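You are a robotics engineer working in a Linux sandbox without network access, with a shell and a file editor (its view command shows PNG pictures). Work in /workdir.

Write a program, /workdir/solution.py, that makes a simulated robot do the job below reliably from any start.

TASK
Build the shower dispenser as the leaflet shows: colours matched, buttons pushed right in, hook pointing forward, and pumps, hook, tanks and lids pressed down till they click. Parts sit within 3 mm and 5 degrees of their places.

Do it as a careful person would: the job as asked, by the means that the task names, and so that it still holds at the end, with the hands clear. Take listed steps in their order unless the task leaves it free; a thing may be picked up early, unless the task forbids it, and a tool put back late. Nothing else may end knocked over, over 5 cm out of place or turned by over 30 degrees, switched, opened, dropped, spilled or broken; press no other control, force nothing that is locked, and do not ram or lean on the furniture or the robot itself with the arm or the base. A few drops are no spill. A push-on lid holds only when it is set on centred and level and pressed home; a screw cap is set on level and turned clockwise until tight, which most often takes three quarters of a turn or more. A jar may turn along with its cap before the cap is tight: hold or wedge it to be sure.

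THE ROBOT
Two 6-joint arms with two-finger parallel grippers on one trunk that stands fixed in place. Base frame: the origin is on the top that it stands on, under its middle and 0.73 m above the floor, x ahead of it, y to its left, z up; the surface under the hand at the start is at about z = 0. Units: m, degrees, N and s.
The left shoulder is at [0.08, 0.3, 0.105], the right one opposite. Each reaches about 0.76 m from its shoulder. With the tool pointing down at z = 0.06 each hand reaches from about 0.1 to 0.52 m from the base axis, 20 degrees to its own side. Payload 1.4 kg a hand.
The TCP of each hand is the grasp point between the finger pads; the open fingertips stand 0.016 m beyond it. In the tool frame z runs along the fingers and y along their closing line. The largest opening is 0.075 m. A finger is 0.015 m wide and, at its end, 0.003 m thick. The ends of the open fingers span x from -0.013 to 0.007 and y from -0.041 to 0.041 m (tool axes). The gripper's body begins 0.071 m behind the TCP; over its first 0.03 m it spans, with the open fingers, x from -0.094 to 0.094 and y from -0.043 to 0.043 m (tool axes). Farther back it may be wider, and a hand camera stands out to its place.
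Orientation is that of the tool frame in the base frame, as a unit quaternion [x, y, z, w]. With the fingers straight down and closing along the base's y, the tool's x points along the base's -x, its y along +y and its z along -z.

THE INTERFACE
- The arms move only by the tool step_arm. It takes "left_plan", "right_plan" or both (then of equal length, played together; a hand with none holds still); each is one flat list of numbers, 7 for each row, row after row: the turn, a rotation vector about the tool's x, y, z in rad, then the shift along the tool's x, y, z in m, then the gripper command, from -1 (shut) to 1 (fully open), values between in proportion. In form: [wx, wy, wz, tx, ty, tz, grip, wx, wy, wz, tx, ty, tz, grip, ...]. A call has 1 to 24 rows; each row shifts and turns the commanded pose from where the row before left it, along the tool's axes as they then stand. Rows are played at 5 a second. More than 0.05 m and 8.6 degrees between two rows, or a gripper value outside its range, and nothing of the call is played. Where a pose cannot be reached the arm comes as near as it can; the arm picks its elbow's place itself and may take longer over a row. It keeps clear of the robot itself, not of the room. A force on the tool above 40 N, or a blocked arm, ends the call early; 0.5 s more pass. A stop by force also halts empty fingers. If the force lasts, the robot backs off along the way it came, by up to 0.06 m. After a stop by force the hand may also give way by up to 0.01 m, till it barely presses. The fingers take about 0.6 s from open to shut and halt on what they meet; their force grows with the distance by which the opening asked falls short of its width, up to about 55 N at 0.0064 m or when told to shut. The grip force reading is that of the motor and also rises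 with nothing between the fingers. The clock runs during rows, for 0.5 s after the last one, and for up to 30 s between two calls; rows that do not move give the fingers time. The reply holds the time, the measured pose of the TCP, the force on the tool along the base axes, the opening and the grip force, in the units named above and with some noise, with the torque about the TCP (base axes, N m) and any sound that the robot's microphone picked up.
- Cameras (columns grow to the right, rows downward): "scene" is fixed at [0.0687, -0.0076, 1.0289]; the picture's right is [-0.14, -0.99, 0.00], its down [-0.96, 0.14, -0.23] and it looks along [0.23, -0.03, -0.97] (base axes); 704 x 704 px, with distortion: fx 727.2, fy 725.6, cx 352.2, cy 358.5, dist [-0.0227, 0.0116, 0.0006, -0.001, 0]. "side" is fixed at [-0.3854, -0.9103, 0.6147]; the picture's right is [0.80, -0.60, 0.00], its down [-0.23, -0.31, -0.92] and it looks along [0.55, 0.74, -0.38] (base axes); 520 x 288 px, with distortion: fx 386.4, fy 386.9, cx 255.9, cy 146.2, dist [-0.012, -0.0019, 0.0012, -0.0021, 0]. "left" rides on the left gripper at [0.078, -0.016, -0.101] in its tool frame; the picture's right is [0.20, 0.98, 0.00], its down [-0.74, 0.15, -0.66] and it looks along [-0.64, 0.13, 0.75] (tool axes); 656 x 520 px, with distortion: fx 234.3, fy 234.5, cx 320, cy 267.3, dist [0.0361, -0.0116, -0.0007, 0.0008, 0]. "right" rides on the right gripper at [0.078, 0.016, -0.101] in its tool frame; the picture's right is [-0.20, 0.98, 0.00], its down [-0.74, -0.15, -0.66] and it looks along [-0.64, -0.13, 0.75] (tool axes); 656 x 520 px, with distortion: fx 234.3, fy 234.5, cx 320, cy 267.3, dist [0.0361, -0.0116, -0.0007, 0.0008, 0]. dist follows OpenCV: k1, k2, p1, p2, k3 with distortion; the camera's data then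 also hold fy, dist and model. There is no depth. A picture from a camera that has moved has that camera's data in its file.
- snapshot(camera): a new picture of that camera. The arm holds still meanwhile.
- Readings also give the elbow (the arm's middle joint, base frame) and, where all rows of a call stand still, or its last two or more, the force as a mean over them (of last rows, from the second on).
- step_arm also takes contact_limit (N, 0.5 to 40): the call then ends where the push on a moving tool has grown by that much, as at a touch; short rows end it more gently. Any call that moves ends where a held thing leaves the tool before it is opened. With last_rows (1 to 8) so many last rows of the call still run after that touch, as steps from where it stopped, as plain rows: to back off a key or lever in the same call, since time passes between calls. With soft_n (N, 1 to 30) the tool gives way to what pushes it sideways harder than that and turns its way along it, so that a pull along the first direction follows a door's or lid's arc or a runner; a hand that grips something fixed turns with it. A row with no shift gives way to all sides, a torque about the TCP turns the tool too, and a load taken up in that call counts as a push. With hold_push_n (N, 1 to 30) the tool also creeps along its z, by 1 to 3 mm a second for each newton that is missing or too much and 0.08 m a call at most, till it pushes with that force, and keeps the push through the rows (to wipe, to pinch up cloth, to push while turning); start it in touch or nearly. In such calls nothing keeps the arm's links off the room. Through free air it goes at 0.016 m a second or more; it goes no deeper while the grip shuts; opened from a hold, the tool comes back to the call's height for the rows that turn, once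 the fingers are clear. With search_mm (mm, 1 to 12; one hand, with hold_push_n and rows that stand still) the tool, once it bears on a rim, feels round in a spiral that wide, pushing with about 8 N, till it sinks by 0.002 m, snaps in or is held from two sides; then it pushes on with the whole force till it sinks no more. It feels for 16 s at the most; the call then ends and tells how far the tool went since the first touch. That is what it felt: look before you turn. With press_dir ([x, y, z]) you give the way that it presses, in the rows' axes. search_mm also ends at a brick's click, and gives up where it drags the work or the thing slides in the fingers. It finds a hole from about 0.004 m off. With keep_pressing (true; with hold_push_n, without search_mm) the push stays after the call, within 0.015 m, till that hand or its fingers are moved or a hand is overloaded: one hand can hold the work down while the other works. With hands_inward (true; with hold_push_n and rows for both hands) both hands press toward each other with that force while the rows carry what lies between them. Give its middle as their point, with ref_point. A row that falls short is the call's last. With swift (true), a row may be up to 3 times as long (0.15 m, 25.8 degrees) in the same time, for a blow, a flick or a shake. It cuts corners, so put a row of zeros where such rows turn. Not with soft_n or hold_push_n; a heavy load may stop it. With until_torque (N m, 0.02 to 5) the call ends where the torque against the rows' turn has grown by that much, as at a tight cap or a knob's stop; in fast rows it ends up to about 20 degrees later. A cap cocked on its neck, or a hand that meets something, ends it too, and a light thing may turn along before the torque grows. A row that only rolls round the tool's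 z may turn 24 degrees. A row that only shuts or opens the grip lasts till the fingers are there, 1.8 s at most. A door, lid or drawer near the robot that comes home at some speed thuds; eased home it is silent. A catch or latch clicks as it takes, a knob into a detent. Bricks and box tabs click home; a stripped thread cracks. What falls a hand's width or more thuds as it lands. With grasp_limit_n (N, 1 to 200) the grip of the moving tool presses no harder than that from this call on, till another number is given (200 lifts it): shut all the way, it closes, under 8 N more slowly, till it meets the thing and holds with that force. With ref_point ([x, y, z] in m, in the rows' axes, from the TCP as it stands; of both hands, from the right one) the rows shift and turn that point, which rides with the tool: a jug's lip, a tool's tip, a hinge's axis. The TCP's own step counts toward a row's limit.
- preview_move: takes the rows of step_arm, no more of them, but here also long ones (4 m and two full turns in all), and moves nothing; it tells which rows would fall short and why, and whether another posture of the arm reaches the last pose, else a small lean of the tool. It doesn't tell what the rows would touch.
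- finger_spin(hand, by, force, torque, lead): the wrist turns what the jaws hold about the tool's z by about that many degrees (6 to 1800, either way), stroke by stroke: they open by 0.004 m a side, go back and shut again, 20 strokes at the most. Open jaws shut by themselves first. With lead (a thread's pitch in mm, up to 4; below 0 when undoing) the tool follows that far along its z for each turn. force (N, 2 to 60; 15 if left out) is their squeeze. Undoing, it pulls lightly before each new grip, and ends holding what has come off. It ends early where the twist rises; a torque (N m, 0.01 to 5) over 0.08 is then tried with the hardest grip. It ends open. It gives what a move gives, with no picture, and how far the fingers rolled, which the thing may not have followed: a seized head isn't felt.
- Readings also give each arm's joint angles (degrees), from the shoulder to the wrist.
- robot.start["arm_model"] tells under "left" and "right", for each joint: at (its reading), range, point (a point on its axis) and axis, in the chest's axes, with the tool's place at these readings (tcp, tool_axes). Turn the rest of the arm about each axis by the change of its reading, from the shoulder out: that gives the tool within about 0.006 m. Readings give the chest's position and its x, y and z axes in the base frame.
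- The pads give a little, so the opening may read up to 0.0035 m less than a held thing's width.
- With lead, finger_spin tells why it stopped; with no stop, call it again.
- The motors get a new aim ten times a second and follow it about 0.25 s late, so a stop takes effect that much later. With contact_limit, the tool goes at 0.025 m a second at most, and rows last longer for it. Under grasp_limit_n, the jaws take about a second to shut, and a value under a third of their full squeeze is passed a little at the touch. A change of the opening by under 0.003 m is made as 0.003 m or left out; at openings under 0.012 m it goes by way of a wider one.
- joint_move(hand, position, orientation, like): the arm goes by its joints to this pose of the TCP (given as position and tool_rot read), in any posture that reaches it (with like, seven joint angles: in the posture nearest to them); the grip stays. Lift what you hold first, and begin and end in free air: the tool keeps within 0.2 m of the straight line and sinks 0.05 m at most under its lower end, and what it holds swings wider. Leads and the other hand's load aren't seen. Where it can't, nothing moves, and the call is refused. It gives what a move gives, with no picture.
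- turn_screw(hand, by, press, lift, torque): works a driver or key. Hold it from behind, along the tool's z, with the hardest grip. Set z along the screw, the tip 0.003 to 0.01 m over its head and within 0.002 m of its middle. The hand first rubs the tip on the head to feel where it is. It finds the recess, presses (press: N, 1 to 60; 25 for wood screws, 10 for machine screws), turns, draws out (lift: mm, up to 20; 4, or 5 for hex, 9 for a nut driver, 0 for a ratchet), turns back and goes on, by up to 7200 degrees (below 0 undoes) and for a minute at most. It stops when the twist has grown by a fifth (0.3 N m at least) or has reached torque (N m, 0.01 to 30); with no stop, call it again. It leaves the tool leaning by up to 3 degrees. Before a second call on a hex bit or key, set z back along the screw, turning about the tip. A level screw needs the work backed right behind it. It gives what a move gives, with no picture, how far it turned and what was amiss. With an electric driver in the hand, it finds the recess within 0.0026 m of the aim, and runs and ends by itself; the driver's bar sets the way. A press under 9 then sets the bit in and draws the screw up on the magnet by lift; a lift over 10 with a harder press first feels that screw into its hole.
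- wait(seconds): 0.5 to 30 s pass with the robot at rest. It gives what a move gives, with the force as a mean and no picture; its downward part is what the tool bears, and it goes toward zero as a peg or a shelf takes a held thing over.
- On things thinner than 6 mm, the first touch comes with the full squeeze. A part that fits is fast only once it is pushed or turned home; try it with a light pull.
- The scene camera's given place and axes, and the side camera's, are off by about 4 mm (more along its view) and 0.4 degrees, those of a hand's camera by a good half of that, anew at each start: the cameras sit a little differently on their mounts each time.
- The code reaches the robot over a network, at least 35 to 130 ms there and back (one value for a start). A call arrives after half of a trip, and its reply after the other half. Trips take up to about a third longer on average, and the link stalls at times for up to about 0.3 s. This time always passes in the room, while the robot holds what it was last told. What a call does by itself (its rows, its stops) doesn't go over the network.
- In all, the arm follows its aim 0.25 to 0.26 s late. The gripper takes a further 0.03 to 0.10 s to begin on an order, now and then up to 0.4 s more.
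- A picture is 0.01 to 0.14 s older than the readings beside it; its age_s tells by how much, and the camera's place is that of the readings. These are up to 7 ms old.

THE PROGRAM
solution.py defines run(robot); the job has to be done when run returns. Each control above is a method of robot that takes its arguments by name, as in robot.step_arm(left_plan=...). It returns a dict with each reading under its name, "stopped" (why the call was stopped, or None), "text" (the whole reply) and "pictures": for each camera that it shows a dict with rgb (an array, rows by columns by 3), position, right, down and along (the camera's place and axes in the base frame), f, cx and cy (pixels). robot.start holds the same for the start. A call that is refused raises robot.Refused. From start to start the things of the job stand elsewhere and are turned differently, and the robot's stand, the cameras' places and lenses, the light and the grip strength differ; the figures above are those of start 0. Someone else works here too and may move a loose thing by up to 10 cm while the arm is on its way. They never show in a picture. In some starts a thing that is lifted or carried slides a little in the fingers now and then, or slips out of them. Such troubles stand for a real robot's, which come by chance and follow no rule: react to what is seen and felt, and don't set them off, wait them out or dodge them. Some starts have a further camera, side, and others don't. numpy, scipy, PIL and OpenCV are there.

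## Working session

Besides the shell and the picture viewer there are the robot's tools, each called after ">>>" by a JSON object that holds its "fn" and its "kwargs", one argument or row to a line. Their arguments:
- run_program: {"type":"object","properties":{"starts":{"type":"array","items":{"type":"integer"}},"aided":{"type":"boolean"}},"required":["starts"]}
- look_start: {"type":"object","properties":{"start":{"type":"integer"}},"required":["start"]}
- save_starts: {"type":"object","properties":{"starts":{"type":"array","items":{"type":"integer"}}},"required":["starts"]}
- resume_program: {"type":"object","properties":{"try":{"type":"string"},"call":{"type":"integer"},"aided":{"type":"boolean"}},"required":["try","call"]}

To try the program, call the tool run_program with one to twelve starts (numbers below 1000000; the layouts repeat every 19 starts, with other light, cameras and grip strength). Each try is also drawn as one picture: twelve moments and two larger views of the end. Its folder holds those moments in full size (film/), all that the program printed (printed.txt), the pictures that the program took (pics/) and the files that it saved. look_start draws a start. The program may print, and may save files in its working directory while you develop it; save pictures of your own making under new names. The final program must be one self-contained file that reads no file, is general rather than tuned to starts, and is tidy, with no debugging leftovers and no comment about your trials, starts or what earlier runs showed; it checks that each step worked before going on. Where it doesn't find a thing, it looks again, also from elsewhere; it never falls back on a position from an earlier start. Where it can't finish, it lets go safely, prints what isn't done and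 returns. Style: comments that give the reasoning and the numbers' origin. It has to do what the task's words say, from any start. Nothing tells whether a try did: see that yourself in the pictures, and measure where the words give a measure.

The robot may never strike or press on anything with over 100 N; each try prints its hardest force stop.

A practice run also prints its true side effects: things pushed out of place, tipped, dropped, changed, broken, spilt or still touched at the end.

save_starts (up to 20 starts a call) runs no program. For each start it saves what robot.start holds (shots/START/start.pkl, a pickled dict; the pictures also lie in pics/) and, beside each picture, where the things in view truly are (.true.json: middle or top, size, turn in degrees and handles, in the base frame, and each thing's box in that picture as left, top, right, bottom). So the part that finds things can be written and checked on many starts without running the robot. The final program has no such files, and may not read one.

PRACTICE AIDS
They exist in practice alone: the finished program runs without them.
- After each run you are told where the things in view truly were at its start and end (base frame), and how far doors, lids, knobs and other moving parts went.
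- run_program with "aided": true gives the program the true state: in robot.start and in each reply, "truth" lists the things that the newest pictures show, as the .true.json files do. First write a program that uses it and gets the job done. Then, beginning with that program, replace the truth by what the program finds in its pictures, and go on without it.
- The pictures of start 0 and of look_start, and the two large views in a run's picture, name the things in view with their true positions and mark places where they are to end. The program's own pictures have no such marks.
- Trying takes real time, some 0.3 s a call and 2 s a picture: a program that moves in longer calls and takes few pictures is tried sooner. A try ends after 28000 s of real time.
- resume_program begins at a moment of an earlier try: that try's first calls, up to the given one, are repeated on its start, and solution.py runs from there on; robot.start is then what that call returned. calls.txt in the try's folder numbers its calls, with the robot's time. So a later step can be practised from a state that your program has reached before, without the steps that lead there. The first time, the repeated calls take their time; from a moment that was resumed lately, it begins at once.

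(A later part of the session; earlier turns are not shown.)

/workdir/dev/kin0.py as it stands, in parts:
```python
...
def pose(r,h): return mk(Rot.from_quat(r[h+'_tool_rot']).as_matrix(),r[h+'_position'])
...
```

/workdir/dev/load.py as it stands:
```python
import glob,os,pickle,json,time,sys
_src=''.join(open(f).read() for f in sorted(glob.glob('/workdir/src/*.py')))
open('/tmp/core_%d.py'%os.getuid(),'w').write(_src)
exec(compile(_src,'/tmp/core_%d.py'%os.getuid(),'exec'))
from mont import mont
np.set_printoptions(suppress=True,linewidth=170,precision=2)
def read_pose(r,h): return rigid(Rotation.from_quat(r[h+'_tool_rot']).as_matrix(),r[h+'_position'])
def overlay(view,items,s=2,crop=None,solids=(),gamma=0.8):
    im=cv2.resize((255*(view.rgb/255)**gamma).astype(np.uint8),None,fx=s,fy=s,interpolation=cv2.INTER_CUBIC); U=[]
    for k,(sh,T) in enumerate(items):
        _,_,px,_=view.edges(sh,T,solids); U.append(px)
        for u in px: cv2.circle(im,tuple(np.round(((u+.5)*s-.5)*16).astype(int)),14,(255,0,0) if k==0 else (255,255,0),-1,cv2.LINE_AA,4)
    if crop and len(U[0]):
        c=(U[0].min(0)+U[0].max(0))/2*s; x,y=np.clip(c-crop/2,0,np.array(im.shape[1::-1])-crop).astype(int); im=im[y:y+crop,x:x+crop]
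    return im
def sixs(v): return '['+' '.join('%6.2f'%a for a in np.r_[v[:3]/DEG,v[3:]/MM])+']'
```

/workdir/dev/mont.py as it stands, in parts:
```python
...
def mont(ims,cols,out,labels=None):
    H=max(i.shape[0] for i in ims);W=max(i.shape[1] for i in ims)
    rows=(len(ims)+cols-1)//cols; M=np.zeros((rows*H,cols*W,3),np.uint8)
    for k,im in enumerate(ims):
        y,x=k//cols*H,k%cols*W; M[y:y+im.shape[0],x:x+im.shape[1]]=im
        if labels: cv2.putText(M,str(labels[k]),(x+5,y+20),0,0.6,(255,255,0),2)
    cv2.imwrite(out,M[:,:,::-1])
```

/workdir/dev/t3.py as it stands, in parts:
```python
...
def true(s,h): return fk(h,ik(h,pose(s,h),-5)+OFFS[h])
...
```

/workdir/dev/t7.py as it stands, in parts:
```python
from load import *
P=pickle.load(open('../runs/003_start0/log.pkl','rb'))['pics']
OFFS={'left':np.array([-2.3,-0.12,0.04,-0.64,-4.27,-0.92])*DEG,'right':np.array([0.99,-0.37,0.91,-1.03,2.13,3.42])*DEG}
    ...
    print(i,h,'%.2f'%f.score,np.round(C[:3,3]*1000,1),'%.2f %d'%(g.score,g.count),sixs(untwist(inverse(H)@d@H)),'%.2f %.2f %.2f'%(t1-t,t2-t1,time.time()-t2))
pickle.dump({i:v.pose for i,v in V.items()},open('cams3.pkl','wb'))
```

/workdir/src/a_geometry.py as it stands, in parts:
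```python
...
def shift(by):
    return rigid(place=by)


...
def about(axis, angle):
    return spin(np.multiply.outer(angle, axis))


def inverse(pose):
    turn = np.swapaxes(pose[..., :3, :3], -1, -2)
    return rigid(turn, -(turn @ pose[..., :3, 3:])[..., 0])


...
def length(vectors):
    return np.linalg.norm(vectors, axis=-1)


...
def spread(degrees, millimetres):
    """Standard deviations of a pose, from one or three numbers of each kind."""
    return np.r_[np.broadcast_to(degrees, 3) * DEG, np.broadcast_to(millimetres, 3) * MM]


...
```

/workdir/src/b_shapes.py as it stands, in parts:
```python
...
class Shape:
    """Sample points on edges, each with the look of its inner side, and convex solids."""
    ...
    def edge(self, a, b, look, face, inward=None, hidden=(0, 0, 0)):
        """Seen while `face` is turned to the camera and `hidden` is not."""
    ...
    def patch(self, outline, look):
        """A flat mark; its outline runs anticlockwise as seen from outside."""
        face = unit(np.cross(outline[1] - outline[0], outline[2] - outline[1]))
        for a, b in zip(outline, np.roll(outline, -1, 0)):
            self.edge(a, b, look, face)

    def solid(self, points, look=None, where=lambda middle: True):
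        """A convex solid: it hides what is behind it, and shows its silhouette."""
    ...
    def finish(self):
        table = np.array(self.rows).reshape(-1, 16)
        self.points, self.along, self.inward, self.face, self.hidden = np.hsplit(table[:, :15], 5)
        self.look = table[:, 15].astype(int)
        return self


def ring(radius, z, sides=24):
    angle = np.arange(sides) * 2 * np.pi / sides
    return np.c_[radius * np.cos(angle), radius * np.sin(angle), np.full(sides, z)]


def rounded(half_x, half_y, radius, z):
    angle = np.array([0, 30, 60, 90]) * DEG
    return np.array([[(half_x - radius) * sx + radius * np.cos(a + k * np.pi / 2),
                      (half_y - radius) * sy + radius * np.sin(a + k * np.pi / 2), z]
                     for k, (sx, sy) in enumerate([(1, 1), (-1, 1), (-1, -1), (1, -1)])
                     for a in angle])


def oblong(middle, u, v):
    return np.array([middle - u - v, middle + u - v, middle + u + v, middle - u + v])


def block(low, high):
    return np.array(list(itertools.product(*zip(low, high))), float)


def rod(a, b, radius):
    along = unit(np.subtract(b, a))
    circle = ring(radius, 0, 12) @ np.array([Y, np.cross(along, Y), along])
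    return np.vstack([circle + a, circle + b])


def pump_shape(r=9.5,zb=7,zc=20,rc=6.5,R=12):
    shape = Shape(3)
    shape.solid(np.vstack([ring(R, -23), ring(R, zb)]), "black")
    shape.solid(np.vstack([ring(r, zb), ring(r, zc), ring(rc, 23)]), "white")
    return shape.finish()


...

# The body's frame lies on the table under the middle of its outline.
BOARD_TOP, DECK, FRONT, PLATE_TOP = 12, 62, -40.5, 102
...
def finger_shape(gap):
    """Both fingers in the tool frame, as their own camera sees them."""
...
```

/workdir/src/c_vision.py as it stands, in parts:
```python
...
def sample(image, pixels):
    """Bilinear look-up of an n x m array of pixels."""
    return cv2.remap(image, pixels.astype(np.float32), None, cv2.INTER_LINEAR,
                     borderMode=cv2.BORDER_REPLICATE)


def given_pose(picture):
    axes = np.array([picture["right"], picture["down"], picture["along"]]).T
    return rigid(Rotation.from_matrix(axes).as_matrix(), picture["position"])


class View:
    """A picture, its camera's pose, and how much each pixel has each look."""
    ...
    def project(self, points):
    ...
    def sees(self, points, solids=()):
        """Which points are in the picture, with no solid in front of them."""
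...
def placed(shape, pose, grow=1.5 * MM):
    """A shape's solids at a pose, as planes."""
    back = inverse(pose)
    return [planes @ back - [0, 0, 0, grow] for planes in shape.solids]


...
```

View /workdir/start0/pics/000_scene.png

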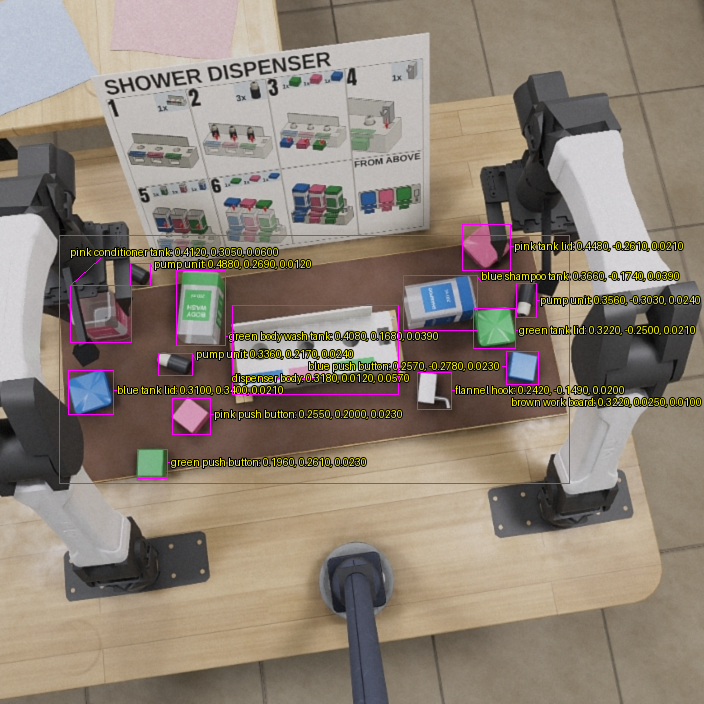

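```bash
cd /workdir; cat dev/mont.py; python3 -c "
import json
t=json.load(open('shots/0/pics/'+[f for f in __import__('os').listdir('shots/0/pics') if 'scene.true' in f][0]))
print(json.dumps(t)[:6000])
"; ls shots/0/pics runs/003_start0; cat dev/t6.py
```

```text
import pickle,cv2,numpy as np,sys
def mont(ims,cols,out,labels=None):
    H=max(i.shape[0] for i in ims);W=max(i.shape[1] for i in ims)
    rows=(len(ims)+cols-1)//cols; M=np.zeros((rows*H,cols*W,3),np.uint8)
    for k,im in enumerate(ims):
        y,x=k//cols*H,k%cols*W; M[y:y+im.shape[0],x:x+im.shape[1]]=im
        if labels: cv2.putText(M,str(labels[k]),(x+5,y+20),0,0.6,(255,255,0),2)
    cv2.imwrite(out,M[:,:,::-1])
{"time_s": 0.0, "things": [{"name": "blue push button", "centre": [0.257, -0.278, 0.023], "size": [0.036, 0.038, 0.022], "yaw": 70.0, "tilt": 0, "foot_top_z": [0.012, 0.034], "box": [506, 351, 538, 384]}, {"name": "pink push button", "centre": [0.255, 0.2, 0.023], "size": [0.036, 0.038, 0.022], "yaw": 135.0, "tilt": 0, "foot_top_z": [0.012, 0.034], "box": [172, 398, 210, 434]}, {"name": "green push button", "centre": [0.196, 0.261, 0.023], "size": [0.036, 0.038, 0.022], "yaw": 82.0, "tilt": 0, "foot_top_z": [0.012, 0.034], "box": [137, 449, 167, 478]}, {"name": "pump unit", "centre": [0.488, 0.269, 0.012], "size": [0.024, 0.024, 0.046], "yaw": 53.0, "tilt": 90, "foot_top_z": [0.0, 0.024], "box": [130, 263, 150, 285]}, {"name": "blue shampoo tank", "centre": [0.366, -0.174, 0.039], "size": [0.054, 0.054, 0.095], "yaw": 85.0, "tilt": 90, "foot_top_z": [0.012, 0.066], "box": [403, 275, 477, 330]}, {"name": "blue tank lid", "centre": [0.31, 0.34, 0.021], "size": [0.054, 0.054, 0.018], "yaw": -80.0, "tilt": 0, "foot_top_z": [0.012, 0.03], "box": [68, 370, 113, 414]}, {"name": "pump unit", "centre":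 [0.336, 0.217, 0.024], "size": [0.024, 0.024, 0.046], "yaw": 64.0, "tilt": 90, "foot_top_z": [0.012, 0.036], "box": [158, 353, 192, 375]}, {"name": "pink conditioner tank", "centre": [0.412, 0.305, 0.06], "size": [0.054, 0.054, 0.095], "yaw": -90.0, "tilt": 0, "foot_top_z": [0.012, 0.107], "box": [70, 285, 131, 342]}, {"name": "pink tank lid", "centre": [0.448, -0.261, 0.021], "size": [0.054, 0.054, 0.018], "yaw": -148.0, "tilt": 0, "foot_top_z": [0.012, 0.03], "box": [462, 224, 510, 270]}, {"name": "pump unit", "centre": [0.356, -0.303, 0.024], "size": [0.024, 0.024, 0.046], "yaw": 158.0, "tilt": 90, "foot_top_z": [0.012, 0.036], "box": [516, 283, 536, 317]}, {"name": "green body wash tank", "centre": [0.408, 0.168, 0.039], "size": [0.054, 0.054, 0.095], "yaw": 168.0, "tilt": 90, "foot_top_z": [0.012, 0.066], "box": [176, 270, 225, 345]}, {"name": "green tank lid", "centre": [0.322, -0.25, 0.021], "size": [0.054, 0.054, 0.018], "yaw": -90.0, "tilt": 0, "foot_top_z": [0.012, 0.03], "box": [473, 308, 515, 348]}, {"name": "flannel hook", "centre": [0.242, -0.149, 0.02], "size": [0.016, 0.049, 0.047], "yaw": -110.0, "tilt": 90, "foot_top_z": [0.012, 0.028], "box": [417, 372, 451, 409]}, {"name": "small yellow t-shirt", "centre": [0.407, 0.529, 0.028], "corners": [[0.412, 0.629, 0.038], [0.316, 0.607, 0.013], [0.391, 0.418, 0.011], [0.524, 0.481, 0.007]], "top_z": 0.073, "own_corners": [[0.344, 0.547, 0.002], [0.373, 0.46, 0.002], [0.403, 0.433, 0.001], [0.363, 0.611, 0.001]], "lies_open": 0.2, "neck": [0.507, 0.508, 0.002]}, {"name": "brown work board", "centre": [0.322, 0.025, 0.01], "size": [0.72, 0.28, 0.02], "yaw": -90.0, "tilt": 0, "foot_top_z": [0.0, 0.02], "box": [59, 235, 569, 483]}, {"name": "dispenser body", "centre": [0.318, 0.012, 0.057], "size": [0.222, 0.081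, 0.09], "yaw": -90.0, "tilt": 0, "foot_top_z": [0.012, 0.102], "box": [232, 305, 398, 394]}]}
runs/003_start0:
calls.txt
film
film.png
log.pkl
pics
printed.txt
solution.py

shots/0/pics:
000_left.json
000_left.png
000_left.true.json
000_right.json
000_right.png
000_right.true.json
000_scene.json
000_scene.png
000_scene.true.json
000_side.json
000_side.png
000_side.true.json
from fit0 import *
from mont import *
import json
im=np.full((800,800,3),255,np.uint8)
def put(rgb,m=0):
    L=np.log(rgb+8.); u,v=L[0]-L[1],L[2]-L[1]; cv2.circle(im,(int(400+u*250),int(400-v*250)),3,tuple(int(x) for x in rgb),-1)
    if m: cv2.circle(im,(int(400+u*250),int(400-v*250)),4,(0,0,0),1)
hand=[]
for i in range(19):
    d=pickle.load(open(f'../shots/{i}/start.pkl','rb'))
    for c in('scene','left','right'):
        p=d['pictures'][c]; g=cv2.GaussianBlur(p['rgb'],(0,0),1)
        for t in json.load(open(f'../shots/{i}/pics/000_{c}.true.json'))['things']:
            if 'box' not in t or 'shirt' in t['name'] or 'leaf' in t['name']: continue
            x0,y0,x1,y1=t['box']; x0,y0=max(x0,0),max(y0,0);x1=min(x1,g.shape[1]-1);y1=min(y1,g.shape[0]-1)
            if x1<x0 or y1<y0: continue
            for k in range(12 if c=='scene' else 25): put(g[np.random.randint(y0,y1+1),np.random.randint(x0,x1+1)].astype(float))
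        if c=='scene':
            b=[t for t in json.load(open(f'../shots/{i}/pics/000_{c}.true.json'))['things'] if t['name']=='dispenser body'][0]['centre']
            u=proj(p,cam_T(p),np.array([[b[0]-0.008,b[1]+0.045,0.062],[b[0]-0.09,b[1],0.012],[b[0]-0.03,b[1]+0.013,0.062]])).astype(int); print(i,*g[u[:,1],u[:,0]],np.mean(p['rgb']).round())
    hand+= [cv2.resize(d['pictures']['left']['rgb'][:300],None,fx=.6,fy=.6,interpolation=cv2.INTER_AREA)]
for k in np.arange(-1.5,1.6,0.25):
    cv2.line(im,(int(400+k*250),0),(int(400+k*250),800),(0,0,0) if abs(k)<.01 else (200,200,200),1);cv2.line(im,(0,int(400+k*250)),(800,int(400+k*250)),(0,0,0) if abs(k)<.01 else (200,200,200),1)
mont([im],1,'../v/a.png'); mont(hand,5,'../v/b.png',list(range(19)))
```

```bash
cd /workdir; cat > dev/t8.py <<'EOF'
from load import *
P=pickle.load(open('../runs/003_start0/log.pkl','rb'))['pics']; cams=pickle.load(open('cams3.pkl','rb'))
T=json.load(open('../shots/0/pics/000_scene.true.json'))['things']
V={i:View(P[i]['pic'],cams[i]) for i in list(range(9,22))+list(range(25,31))}
import sys
key=sys.argv[1]; ims=[];lab=[]
for t in T:
    if key not in t['name']: continue
    c=np.array(t['centre'])
    for i,v in V.items():
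        d=length(c-v.pose[:3,3]); 
        if d>float(sys.argv[2]) or not v.sees(c[None])[0]: continue
        u=v.project(c[None])[0]; r=max(t['size'])*0.75*234/((c-v.pose[:3,3])@v.pose[:3,2])
        M=np.array([[150/r,0,150-u[0]*150/r],[0,150/r,150-u[1]*150/r]])
        ims.append(cv2.warpAffine((255*(v.rgb/255)**0.75).astype(np.uint8),M,(300,300),flags=cv2.INTER_CUBIC)); lab.append('%d %.2f'%(i,d))
mont(ims[:20],5,'../v/%s.png'%key.replace(' ','_'),lab[:20])
EOF
cd dev; python3 t8.py pump 0.17; python3 t8.py hook 0.22; python3 t8.py lid 0.16; python3 t8.py 'h tank' 0.25;  python3 t8.py 'o tank' 0.2; python3 t8.py 'r tank' 0.3
```

```text
(no output)
```

View /workdir/v/pump.png

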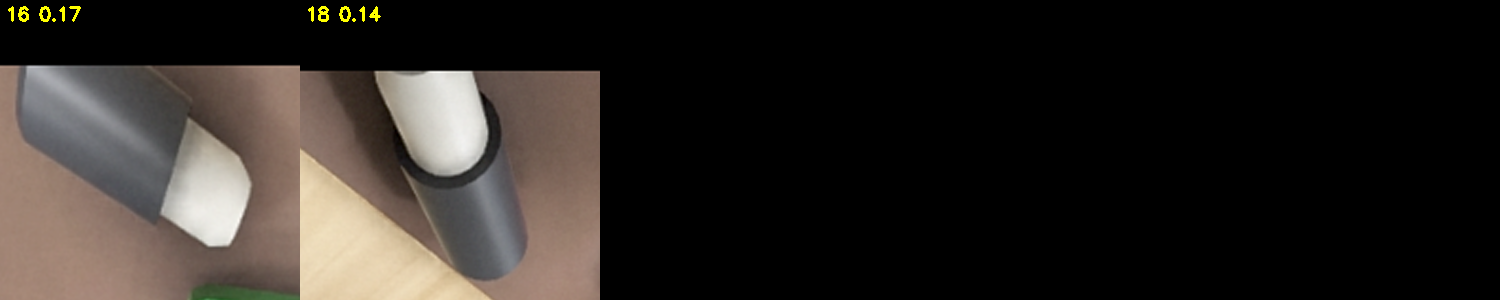

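View /workdir/v/hook.png

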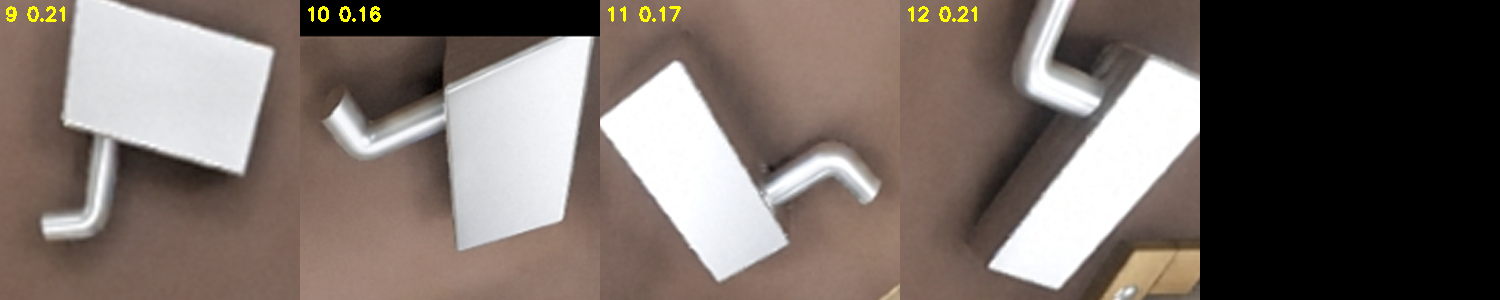

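View /workdir/v/lid.png

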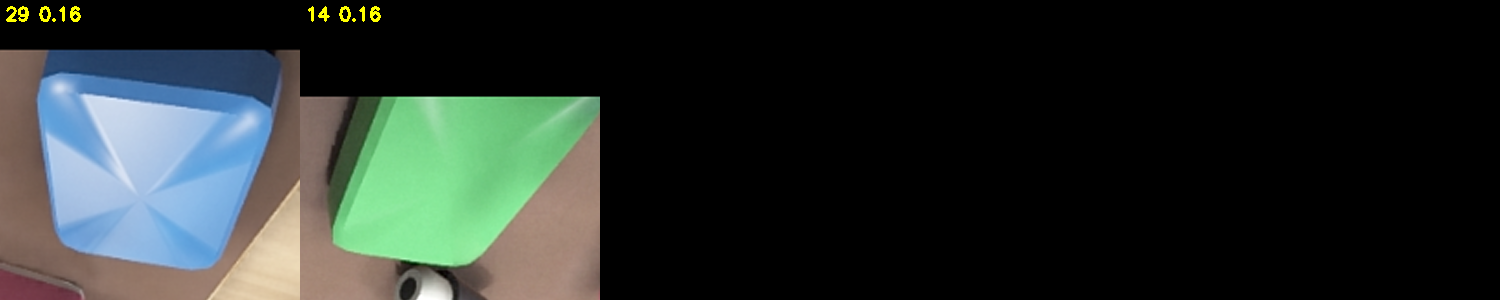

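View /workdir/v/o_tank.png

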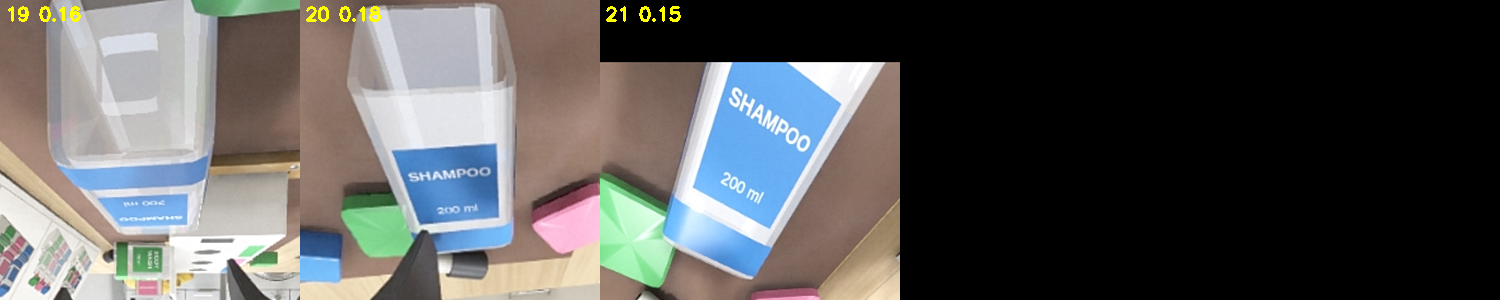

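```bash
cd /workdir; cat > dev/t9.py <<'EOF'
from load import *
import inspect
P=pickle.load(open('../runs/003_start0/log.pkl','rb'))['pics']; cams=pickle.load(open('cams3.pkl','rb'))
T=json.load(open('../shots/0/pics/000_scene.true.json'))['things']
V={i:View(P[i]['pic'],cams[i]) for i in list(range(9,22))+list(range(25,31))}
for i,v in V.items():
    h=P[i]['cam']; H0=read_pose(P[i]['state'],h); C=inverse(H0)@given_pose(P[i]['pic']); v.solids=placed(finger_shape(P[i]['state'][h+'_finger_gap']),v.pose@inverse(C),3*MM)
key=sys.argv[1]; fn={'pump':pump_shape,'lid':lid_shape,'tank':tank_shape,'hook':hook_shape,'button':button_shape}[key]
par={k:float(p.default) for k,p in inspect.signature(fn).parameters.items() if k!='colour'}
par.update(eval(sys.argv[3]) if len(sys.argv)>3 else {})
mk=lambda t,par: fn(t['name'].split()[0],**par) if 'colour' in inspect.signature(fn).parameters else fn(**par)
obs=[]
for t in T:
    if not t['name'].endswith({'pump':'unit'}.get(key,key)): continue
    c=np.array(t['centre']); vs=[i for i,v in V.items() if length(c-v.pose[:3,3])<float(sys.argv[2]) and v.sees(c[None])[0]]
    if not vs: continue
    sh=mk(t,par); best=None
    lying=[about(Y,np.pi/2)] if key!='hook' else [about(X,np.pi/2),about(X,-np.pi/2)]
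    for R in (lying if t['tilt']>45 else [np.eye(4)]):
      for k in range(4):
        G=shift(c)@about(Z,t['yaw']*DEG+k*np.pi/2)@R
        if key=='hook': G=G@shift([0.0125,0,-0.0015])
        f=fit([V[i] for i in vs],sh,G,spread([0.5,0.5,2],[2,2,0.5]))
        if best is None or f.score>best.score: best=f
    print(t['name'],vs,'%.2f'%best.score,best.pose[:3,3]*1000-c*1000)
    obs+=[(t,i,best.pose) for i in vs]
def ev(par):
    sh={}; out=[]
    for t,i,G in obs:
        s=sh.setdefault(t['name'],None) or mk(t,par); sh[t['name']]=s
        out.append(fit([V[i]],s,G,spread(0.4,0.6)))
    return out
def sc(par):
    o=ev(par); return sum(f.score*f.count for f in o)/sum(f.count for f in o)
cur=sc(par); print(cur)
for step in (1.5,1.0,0.5,0.5,0.25):
    for k in par:
        for d in (step,-step):
            moved=False
            while True:
                p=dict(par); p[k]+=d
                try: s=sc(p)
                except Exception as e: s=0
                if s>cur+0.0005: par,cur,moved=p,s,True
                else: break
            if moved: break
    print('%.3f'%cur,par)
ims=[];lab=[]
for (t,i,G),f in zip(obs,ev(par)):
    ims.append(overlay(V[i],[(mk(t,par),f.pose)],3 if key in('pump','hook','button') else 2,360)); lab.append('%d %.2f'%(i,f.score))
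mont(ims[:12],4,'../v/%s.png'%key,lab[:12])
EOF
cd dev; (time python3 t9.py pump 0.24 > /tmp/pump.txt; python3 t9.py hook 0.26 > /tmp/hook.txt; python3 t9.py button 0.22 > /tmp/button.txt ) & (python3 t9.py lid 0.22 > /tmp/lid.txt; python3 t9.py tank 0.25 > /tmp/tank.txt); wait; cat /tmp/{pump,hook,button,lid,tank}.txt
```

```text
pump unit [26, 27, 28, 29, 30] 0.43 [ 0.92  0.07 -0.44]
pump unit [12, 13, 14, 15, 16, 17, 18, 21] 0.33 [ 1.15 -0.6  -0.15]
0.4503140472913252
0.478 {'r': 9.5, 'zb': 5.5, 'zc': 17.0, 'rc': 5.0, 'R': 12.0}
0.478 {'r': 9.5, 'zb': 5.5, 'zc': 17.0, 'rc': 5.0, 'R': 12.0}
0.516 {'r': 9.0, 'zb': 5.5, 'zc': 18.0, 'rc': 4.5, 'R': 11.5}
0.523 {'r': 9.0, 'zb': 6.0, 'zc': 18.5, 'rc': 4.5, 'R': 11.5}
0.523 {'r': 9.0, 'zb': 6.0, 'zc': 18.5, 'rc': 4.25, 'R': 11.5}
flannel hook [9, 10, 11, 12, 19, 20] 0.50 [ 4.84 11.27 -0.38]
0.5637284447110813
0.598 {'h': 22.0, 'w': 12.0, 'zw': 11.5, 'xw': -30.0, 'xt': -35.0, 'zt': 24.0, 'r': 3.0}
0.601 {'h': 22.0, 'w': 12.0, 'zw': 11.5, 'xw': -29.0, 'xt': -35.0, 'zt': 24.0, 'r': 3.0}
0.617 {'h': 22.0, 'w': 11.5, 'zw': 11.5, 'xw': -29.5, 'xt': -34.0, 'zt': 24.0, 'r': 3.0}
0.627 {'h': 21.5, 'w': 11.5, 'zw': 12.0, 'xw': -30.0, 'xt': -34.0, 'zt': 24.0, 'r': 3.0}
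0.641 {'h': 21.75, 'w': 11.75, 'zw': 12.0, 'xw': -30.0, 'xt': -34.0, 'zt': 24.0, 'r': 3.25}
blue push button [12, 13, 14, 15, 16] 0.54 [ 0.29 -0.41 -0.52]
pink push button [27, 28, 30] 0.76 [ 0.43 -0.04 -1.22]
green push button [27, 28] 0.83 [-0.61  0.35 -1.07]
0.8144998925870277
0.814 {'hx': 19.0, 'hy': 18.0, 'c': 0.7}
0.814 {'hx': 19.0, 'hy': 18.0, 'c': 0.7}
0.839 {'hx': 19.0, 'hy': 18.0, 'c': 1.2}
0.839 {'hx': 19.0, 'hy': 18.0, 'c': 1.2}
0.839 {'hx': 19.0, 'hy': 18.0, 'c': 1.2}
blue tank lid [29] 0.86 [3.97 0.68 0.05]
pink tank lid [16, 18] 0.53 [ 0.03 -0.96  0.19]
green tank lid [12, 13, 14, 15, 16, 17, 21] 0.49 [ 0.68 -0.59  0.25]
0.6552088350031313
0.773 {'r': 8.5, 'z0': -4.0, 'z1': 7.0, 'c': 3.5, 'p': 20.5, 'h': 27.0}
0.806 {'r': 7.5, 'z0': -3.0, 'z1': 7.0, 'c': 2.5, 'p': 18.5, 'h': 27.0}
0.806 {'r': 7.5, 'z0': -3.0, 'z1': 7.0, 'c': 2.5, 'p': 18.5, 'h': 27.0}
0.806 {'r': 7.5, 'z0': -3.0, 'z1': 7.0, 'c': 2.5, 'p': 18.5, 'h': 27.0}
0.806 {'r': 7.5, 'z0': -3.0, 'z1': 7.0, 'c': 2.5, 'p': 18.5, 'h': 27.0}
blue shampoo tank [9, 10, 13, 17, 19, 20, 21] 0.33 [1.08 0.72 0.27]
pink conditioner tank [25, 26, 28, 29, 30] 0.34 [ 0.45 -0.88  2.27]
green body wash tank [25, 28] 0.35 [ 0.63 -1.1  -0.61]
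0.44164135227980084
0.519 {'r': 8.5, 'b0': -45.0, 'b1': -27.5, 'l0': -20.0, 'l1': 24.0, 'lw': 19.5, 'h': 27.0, 'hl': 27.2}
0.563 {'r': 6.5, 'b0': -45.0, 'b1': -27.5, 'l0': -20.0, 'l1': 25.0, 'lw': 19.5, 'h': 27.0, 'hl': 27.2}
0.598 {'r': 6.5, 'b0': -45.5, 'b1': -27.5, 'l0': -20.0, 'l1': 25.0, 'lw': 19.0, 'h': 27.0, 'hl': 27.2}
0.604 {'r': 7.0, 'b0': -45.5, 'b1': -27.5, 'l0': -20.0, 'l1': 25.0, 'lw': 19.0, 'h': 27.0, 'hl': 27.2}
0.607 {'r': 7.0, 'b0': -45.25, 'b1': -27.5, 'l0': -20.0, 'l1': 25.0, 'lw': 19.0, 'h': 27.0, 'hl': 27.2}
real	0m13.265s
user	0m12.310s
sys	0m0.749s
```

View /workdir/v/pump.png

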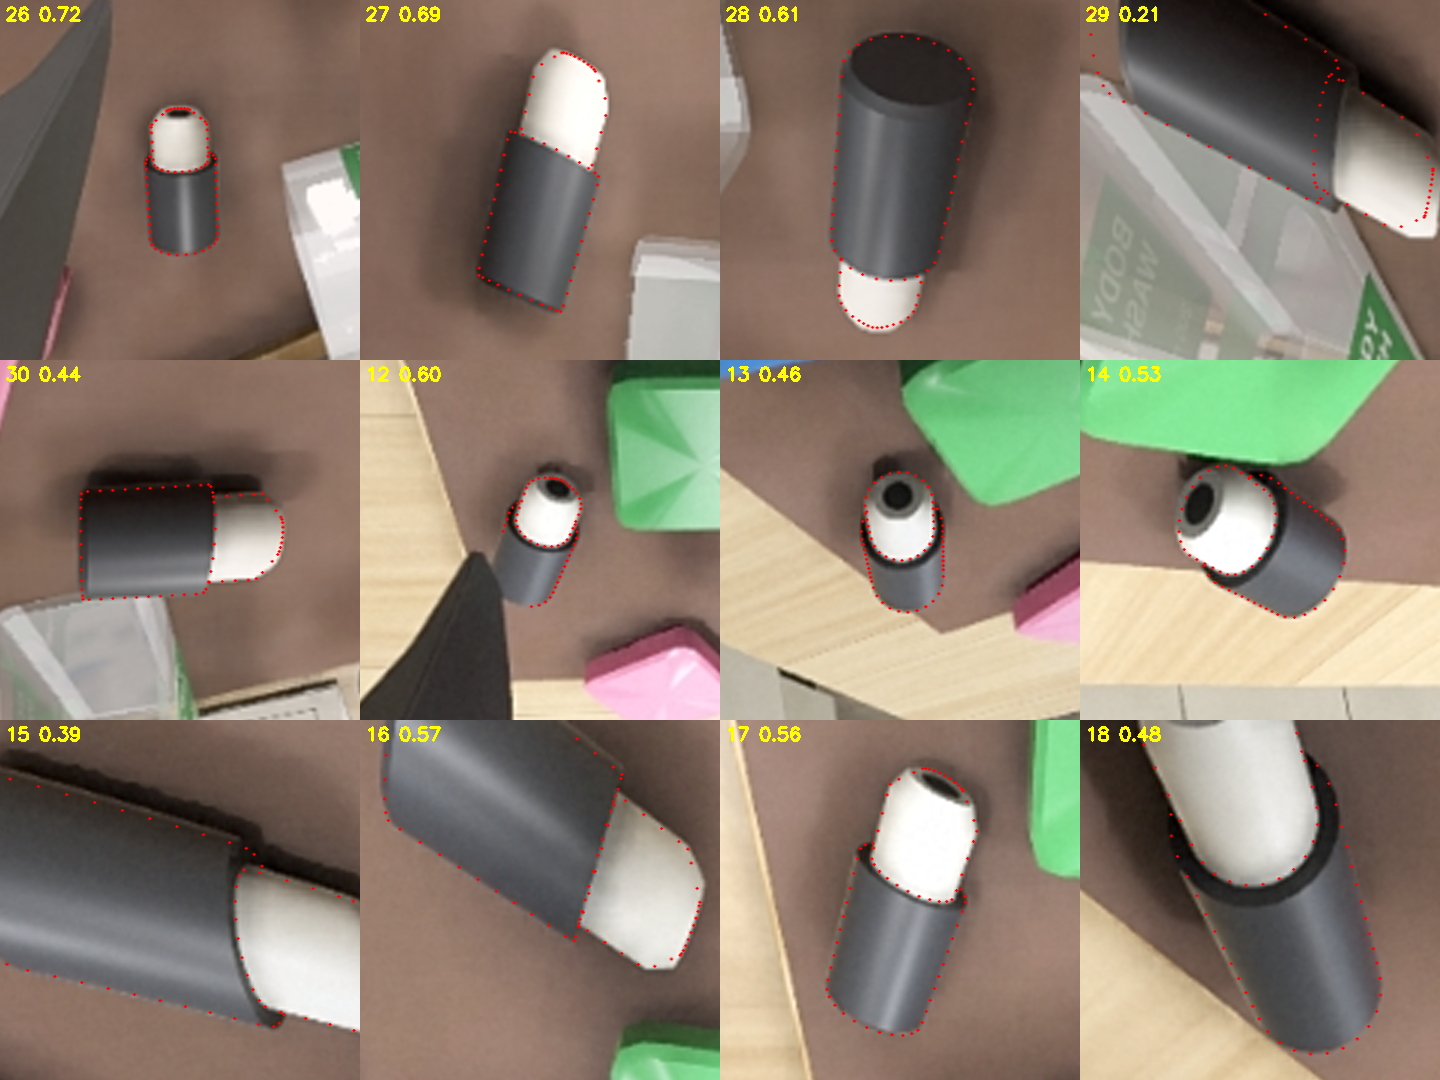

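View /workdir/v/hook.png

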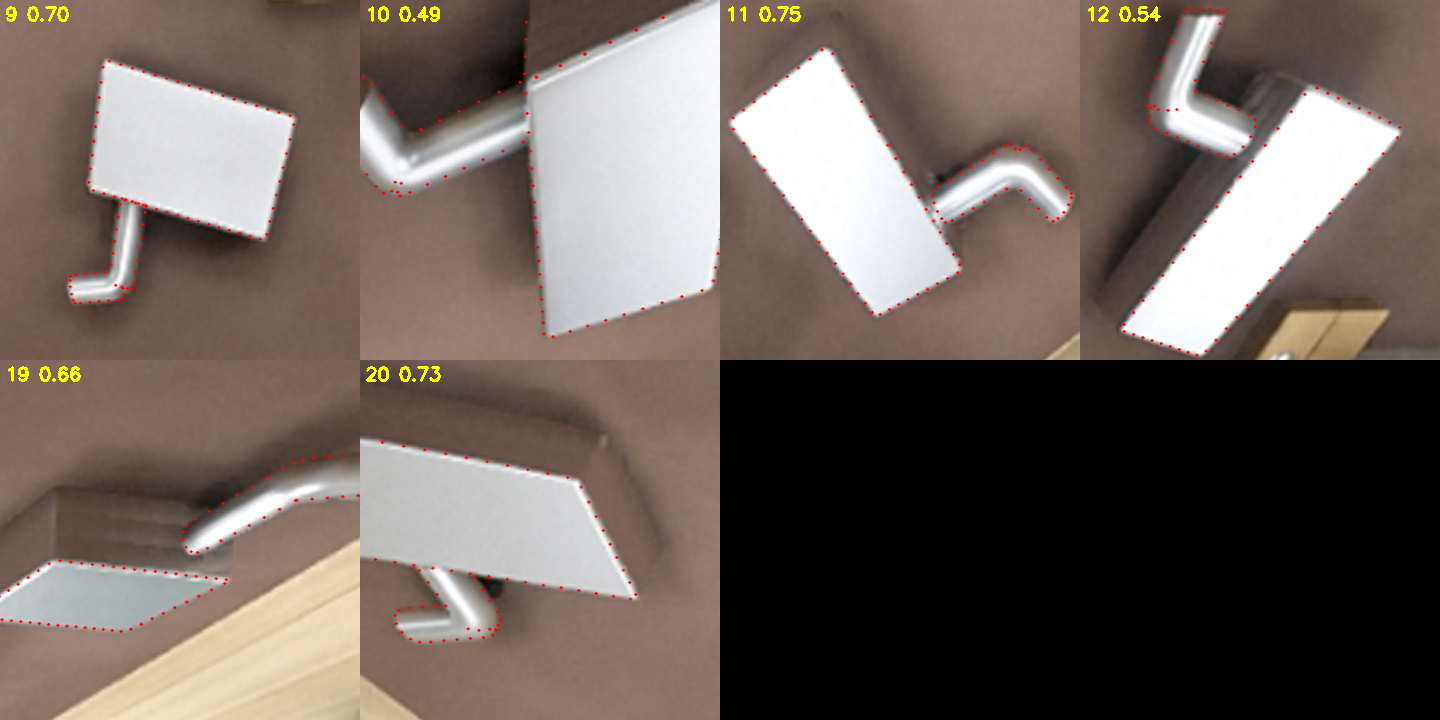

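View /workdir/v/lid.png

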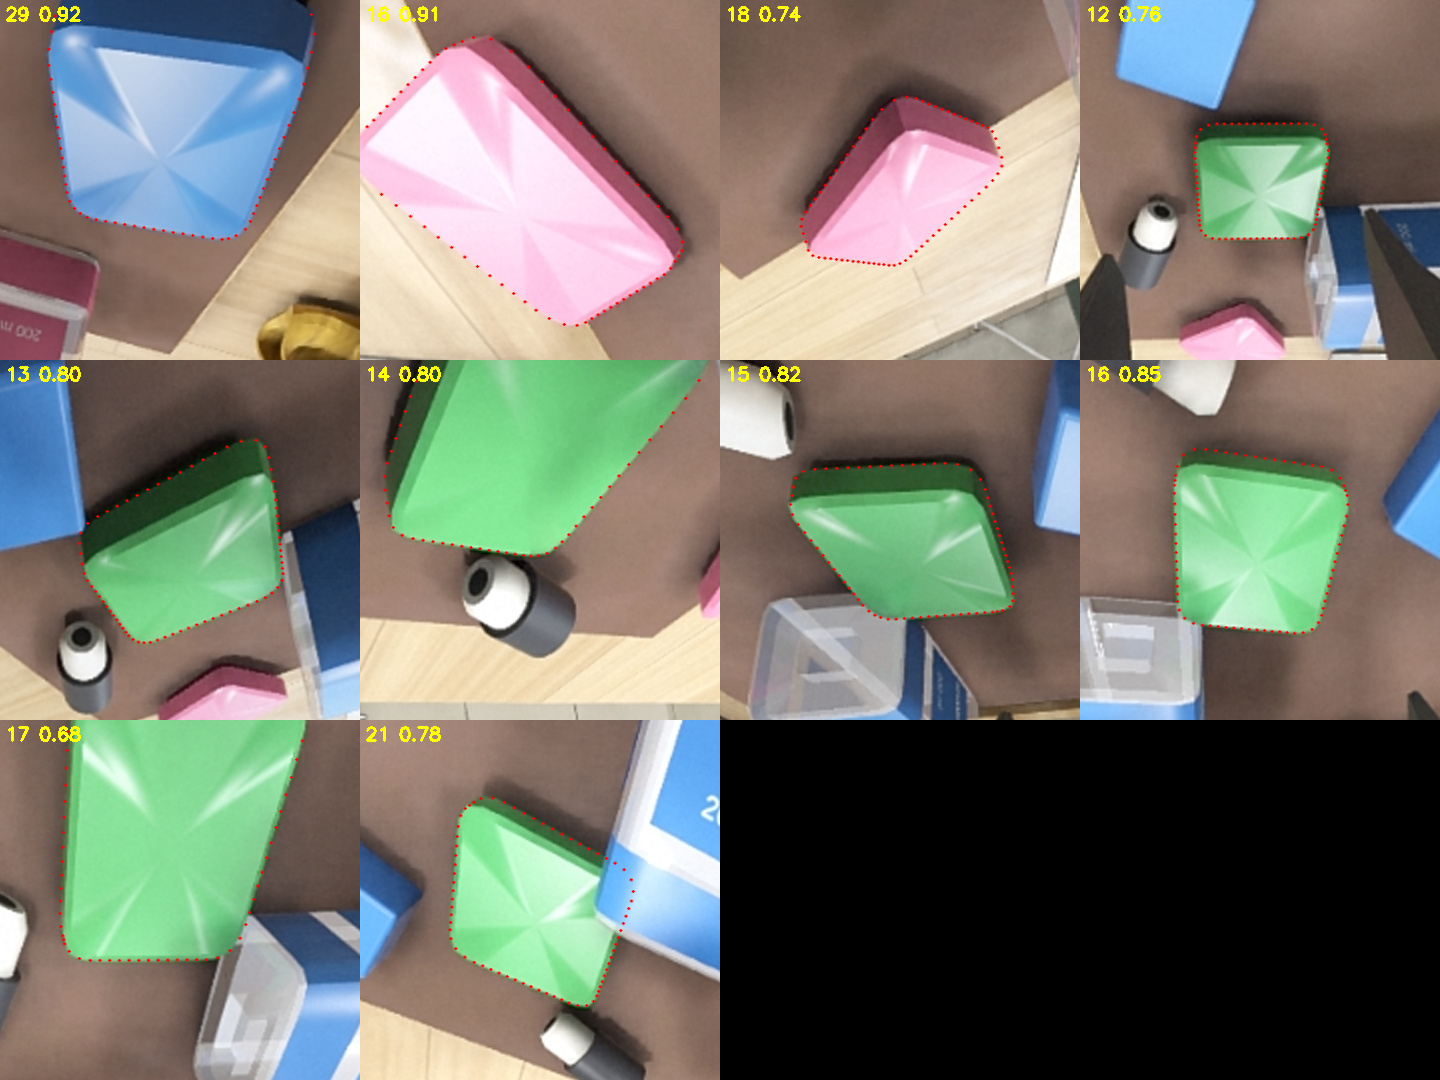

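View /workdir/v/tank.png

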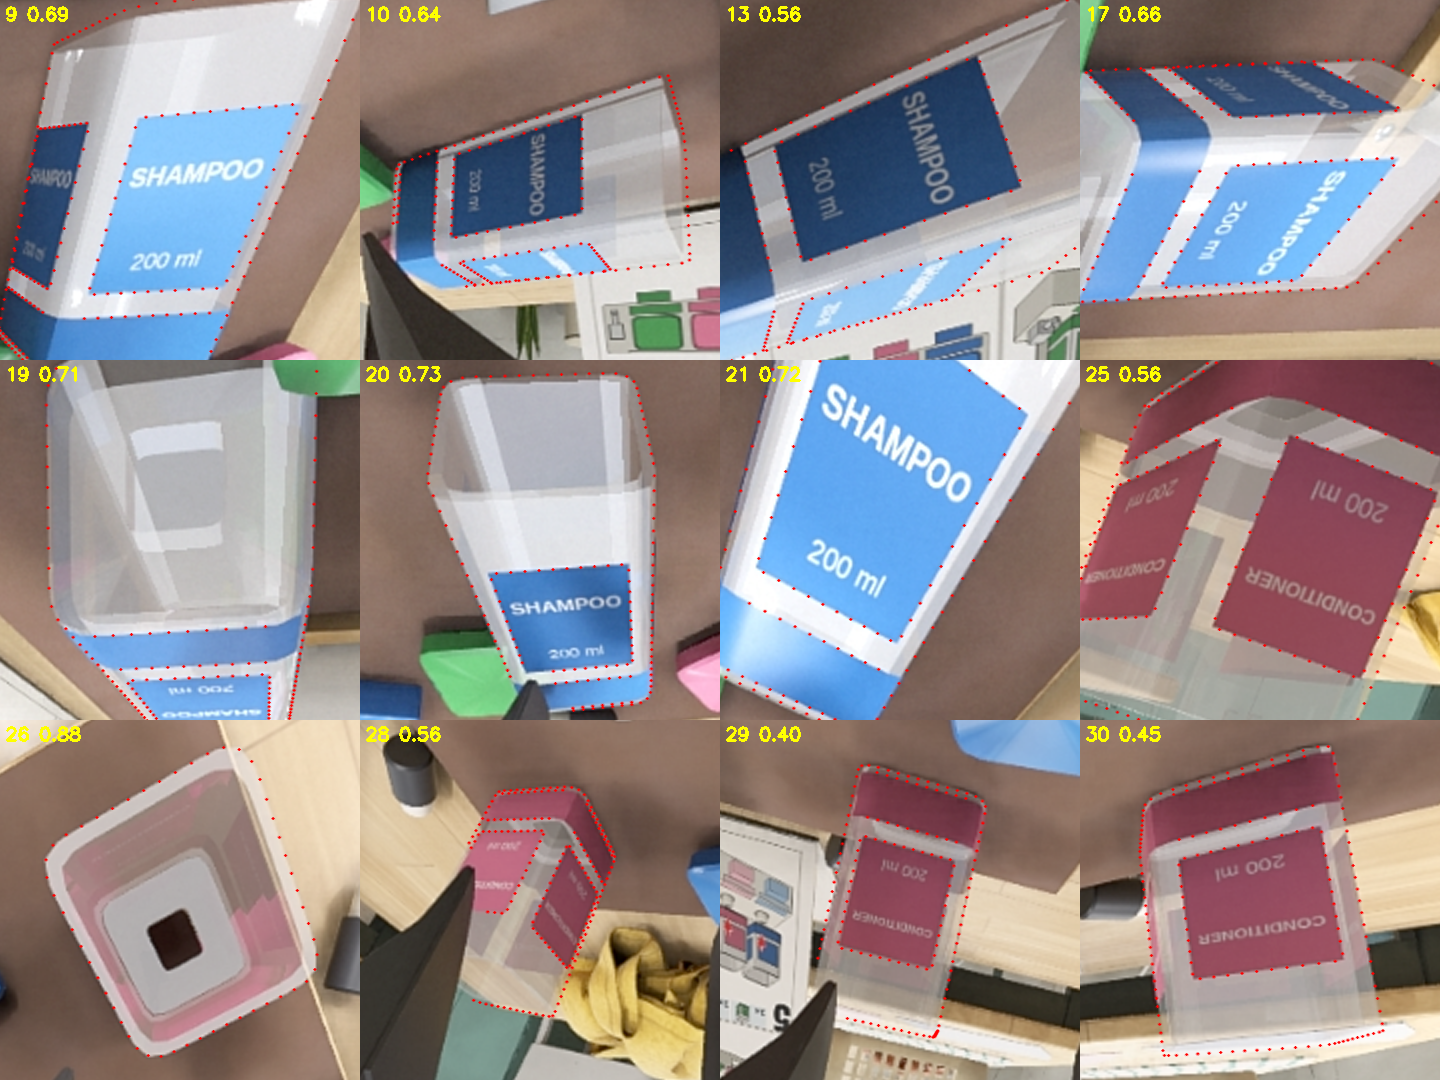

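```bash
cd /workdir; python3 - <<'EOF'
import re
s=open('src/b_shapes.py').read()
a=s.index('def pump_shape'); b=s.index("# The body's frame")
new='''def pump_shape():
    shape = Shape(3)
    shape.solid(np.vstack([ring(10.3, -23), ring(11.8, -21), ring(11.8, 6.3)]), "black")
    shape.solid(np.vstack([ring(9, 6.3), ring(9, 18.5), ring(5, 23)]), "white")
    return shape.finish()


def button_shape(colour):
    shape = Shape(3)
    half = np.array([19.0, 18.0, 11.0])
    shape.solid(np.vstack([block(cut - half, half - cut) for cut in 1.2 * (1 - np.eye(3))]), colour)
    return shape.finish()


def lid_shape(colour):
    shape = Shape(3)
    shape.solid(np.vstack([rounded(27, 7.5, -3), rounded(27, 7.5, 7), rounded(24.5, 5, 9)]), colour)
    shape.solid(np.vstack([rounded(21, 4, -9), rounded(23, 4, -3)]))
    return shape.finish()


def tank_shape(colour):
    """Clear walls, with a band round the foot and a label on every side."""
    shape = Shape(4)
    band = (-45.3, -27.5)
    shape.solid(np.vstack([rounded(27, 7, -47.5), rounded(27, 7, 47.5)]), "grey",
                where=lambda middle: not band[0] < middle[2] < band[1])
    for out in (X, Y, -X, -Y):
        side = np.cross(Z, out)
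        shape.patch(oblong(27.2 * out + 2.5 * Z, 19 * side, 22.5 * Z), colour)
        for z, inward in zip(band, (Z, -Z)):
            middle = 27.2 * out + z * Z
            shape.edge(middle - 20 * side, middle + 20 * side, colour, out, inward)
    return shape.finish()


def hook_shape():
    """A chrome block, whose upright faces mirror the board, and its wire."""
    shape = Shape(2.5)
    shape.solid(block([-12, -8, -22], [12, 8, 22]))
    for out in (Y, -Y):
        shape.patch(oblong(8 * out, 11.8 * np.cross(Z, out), 21.8 * Z), "grey")
    shape.patch(oblong(22 * Z, 11.8 * X, 7.8 * Y), "grey")
    shape.solid(rod([-12, 0, 12], [-30, 0, 12], 3.2), "grey")
    shape.solid(rod([-30, 0, 12], [-34, 0, 24], 3.2), "grey")
    return shape.finish()


'''
s=s[:a]+new+s[b:]
s=s.replace('''def rounded(half_x, half_y, radius, z):
    angle = np.array([0, 30, 60, 90]) * DEG
    return np.array([[(half_x - radius) * sx + radius * np.cos(a + k * np.pi / 2),
                      (half_y - radius) * sy + radius * np.sin(a + k * np.pi / 2), z]
''','''def rounded(half, radius, z):
    """A square with round corners."""
    angle = np.array([0, 30, 60, 90]) * DEG
    return np.array([[(half - radius) * sx + radius * np.cos(a + k * np.pi / 2),
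                      (half - radius) * sy + radius * np.sin(a + k * np.pi / 2), z]
''')
open('src/b_shapes.py','w').write(s)
EOF
cat > dev/t10.py <<'EOF'
from load import *
ims=[]
for i in range(19):
    d=pickle.load(open(f'../shots/{i}/start.pkl','rb')); p=d['pictures']['scene']; v=View(p,given_pose(p))
    T=json.load(open(f'../shots/{i}/pics/000_scene.true.json'))['things']
    b=np.array([t for t in T if t['name']=='dispenser body'][0]['centre'])
    g=np.stack(np.meshgrid(np.linspace(0.75,0.05,350),np.linspace(0.5,-0.5,500),indexing='ij'),-1); g=np.concatenate([g,np.full(g.shape[:2]+(1,),0.012)],-1)
    ims.append(sample(v.rgb,v.project(g)).astype(np.uint8))
    print(i,b[:2],[(t['name'],np.round(np.array(t['centre'])-b*[1,1,0],3).tolist(),t.get('size'),t.get('yaw'),t.get('tilt')) for t in T if not any(k in t['name'] for k in('button','pump','tank','hook','board','body','shirt'))])
mont(ims[:12],3,'../v/a.png',list(range(12))); mont(ims[12:],3,'../v/b.png',list(range(12,19)))
EOF
cd dev; python3 t10.py
```

```text
0 [0.32 0.01] []
1 [ 0.32 -0.04] []
2 [0.32 0.01] []
3 [0.32 0.06] []
4 [0.32 0.01] []
5 [ 0.32 -0.09] []
6 [0.27 0.06] [('dispenser leaflet', [0.267, 0.104, 0.133], [0.42, 0.193, 0.265], -90.0, 0)]
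7 [0.32 0.01] []
8 [ 0.32 -0.09] []
9 [0.27 0.06] [('dispenser leaflet', [0.277, 0.012, 0.133], [0.42, 0.193, 0.265], -89.0, 0)]
10 [ 0.32 -0.09] []
11 [0.27 0.06] [('dispenser leaflet', [0.274, -0.001, 0.133], [0.42, 0.193, 0.265], -92.0, 0)]
12 [ 0.32 -0.04] []
13 [0.32 0.01] []
14 [0.27 0.06] [('dispenser leaflet', [0.274, 0.013, 0.133], [0.42, 0.193, 0.265], -90.0, 0)]
15 [0.32 0.01] []
16 [ 0.32 -0.19] []
17 [0.32 0.01] []
18 [0.27 0.06] [('dispenser leaflet', [0.274, 0.013, 0.133], [0.42, 0.193, 0.265], -90.0, 0)]
```

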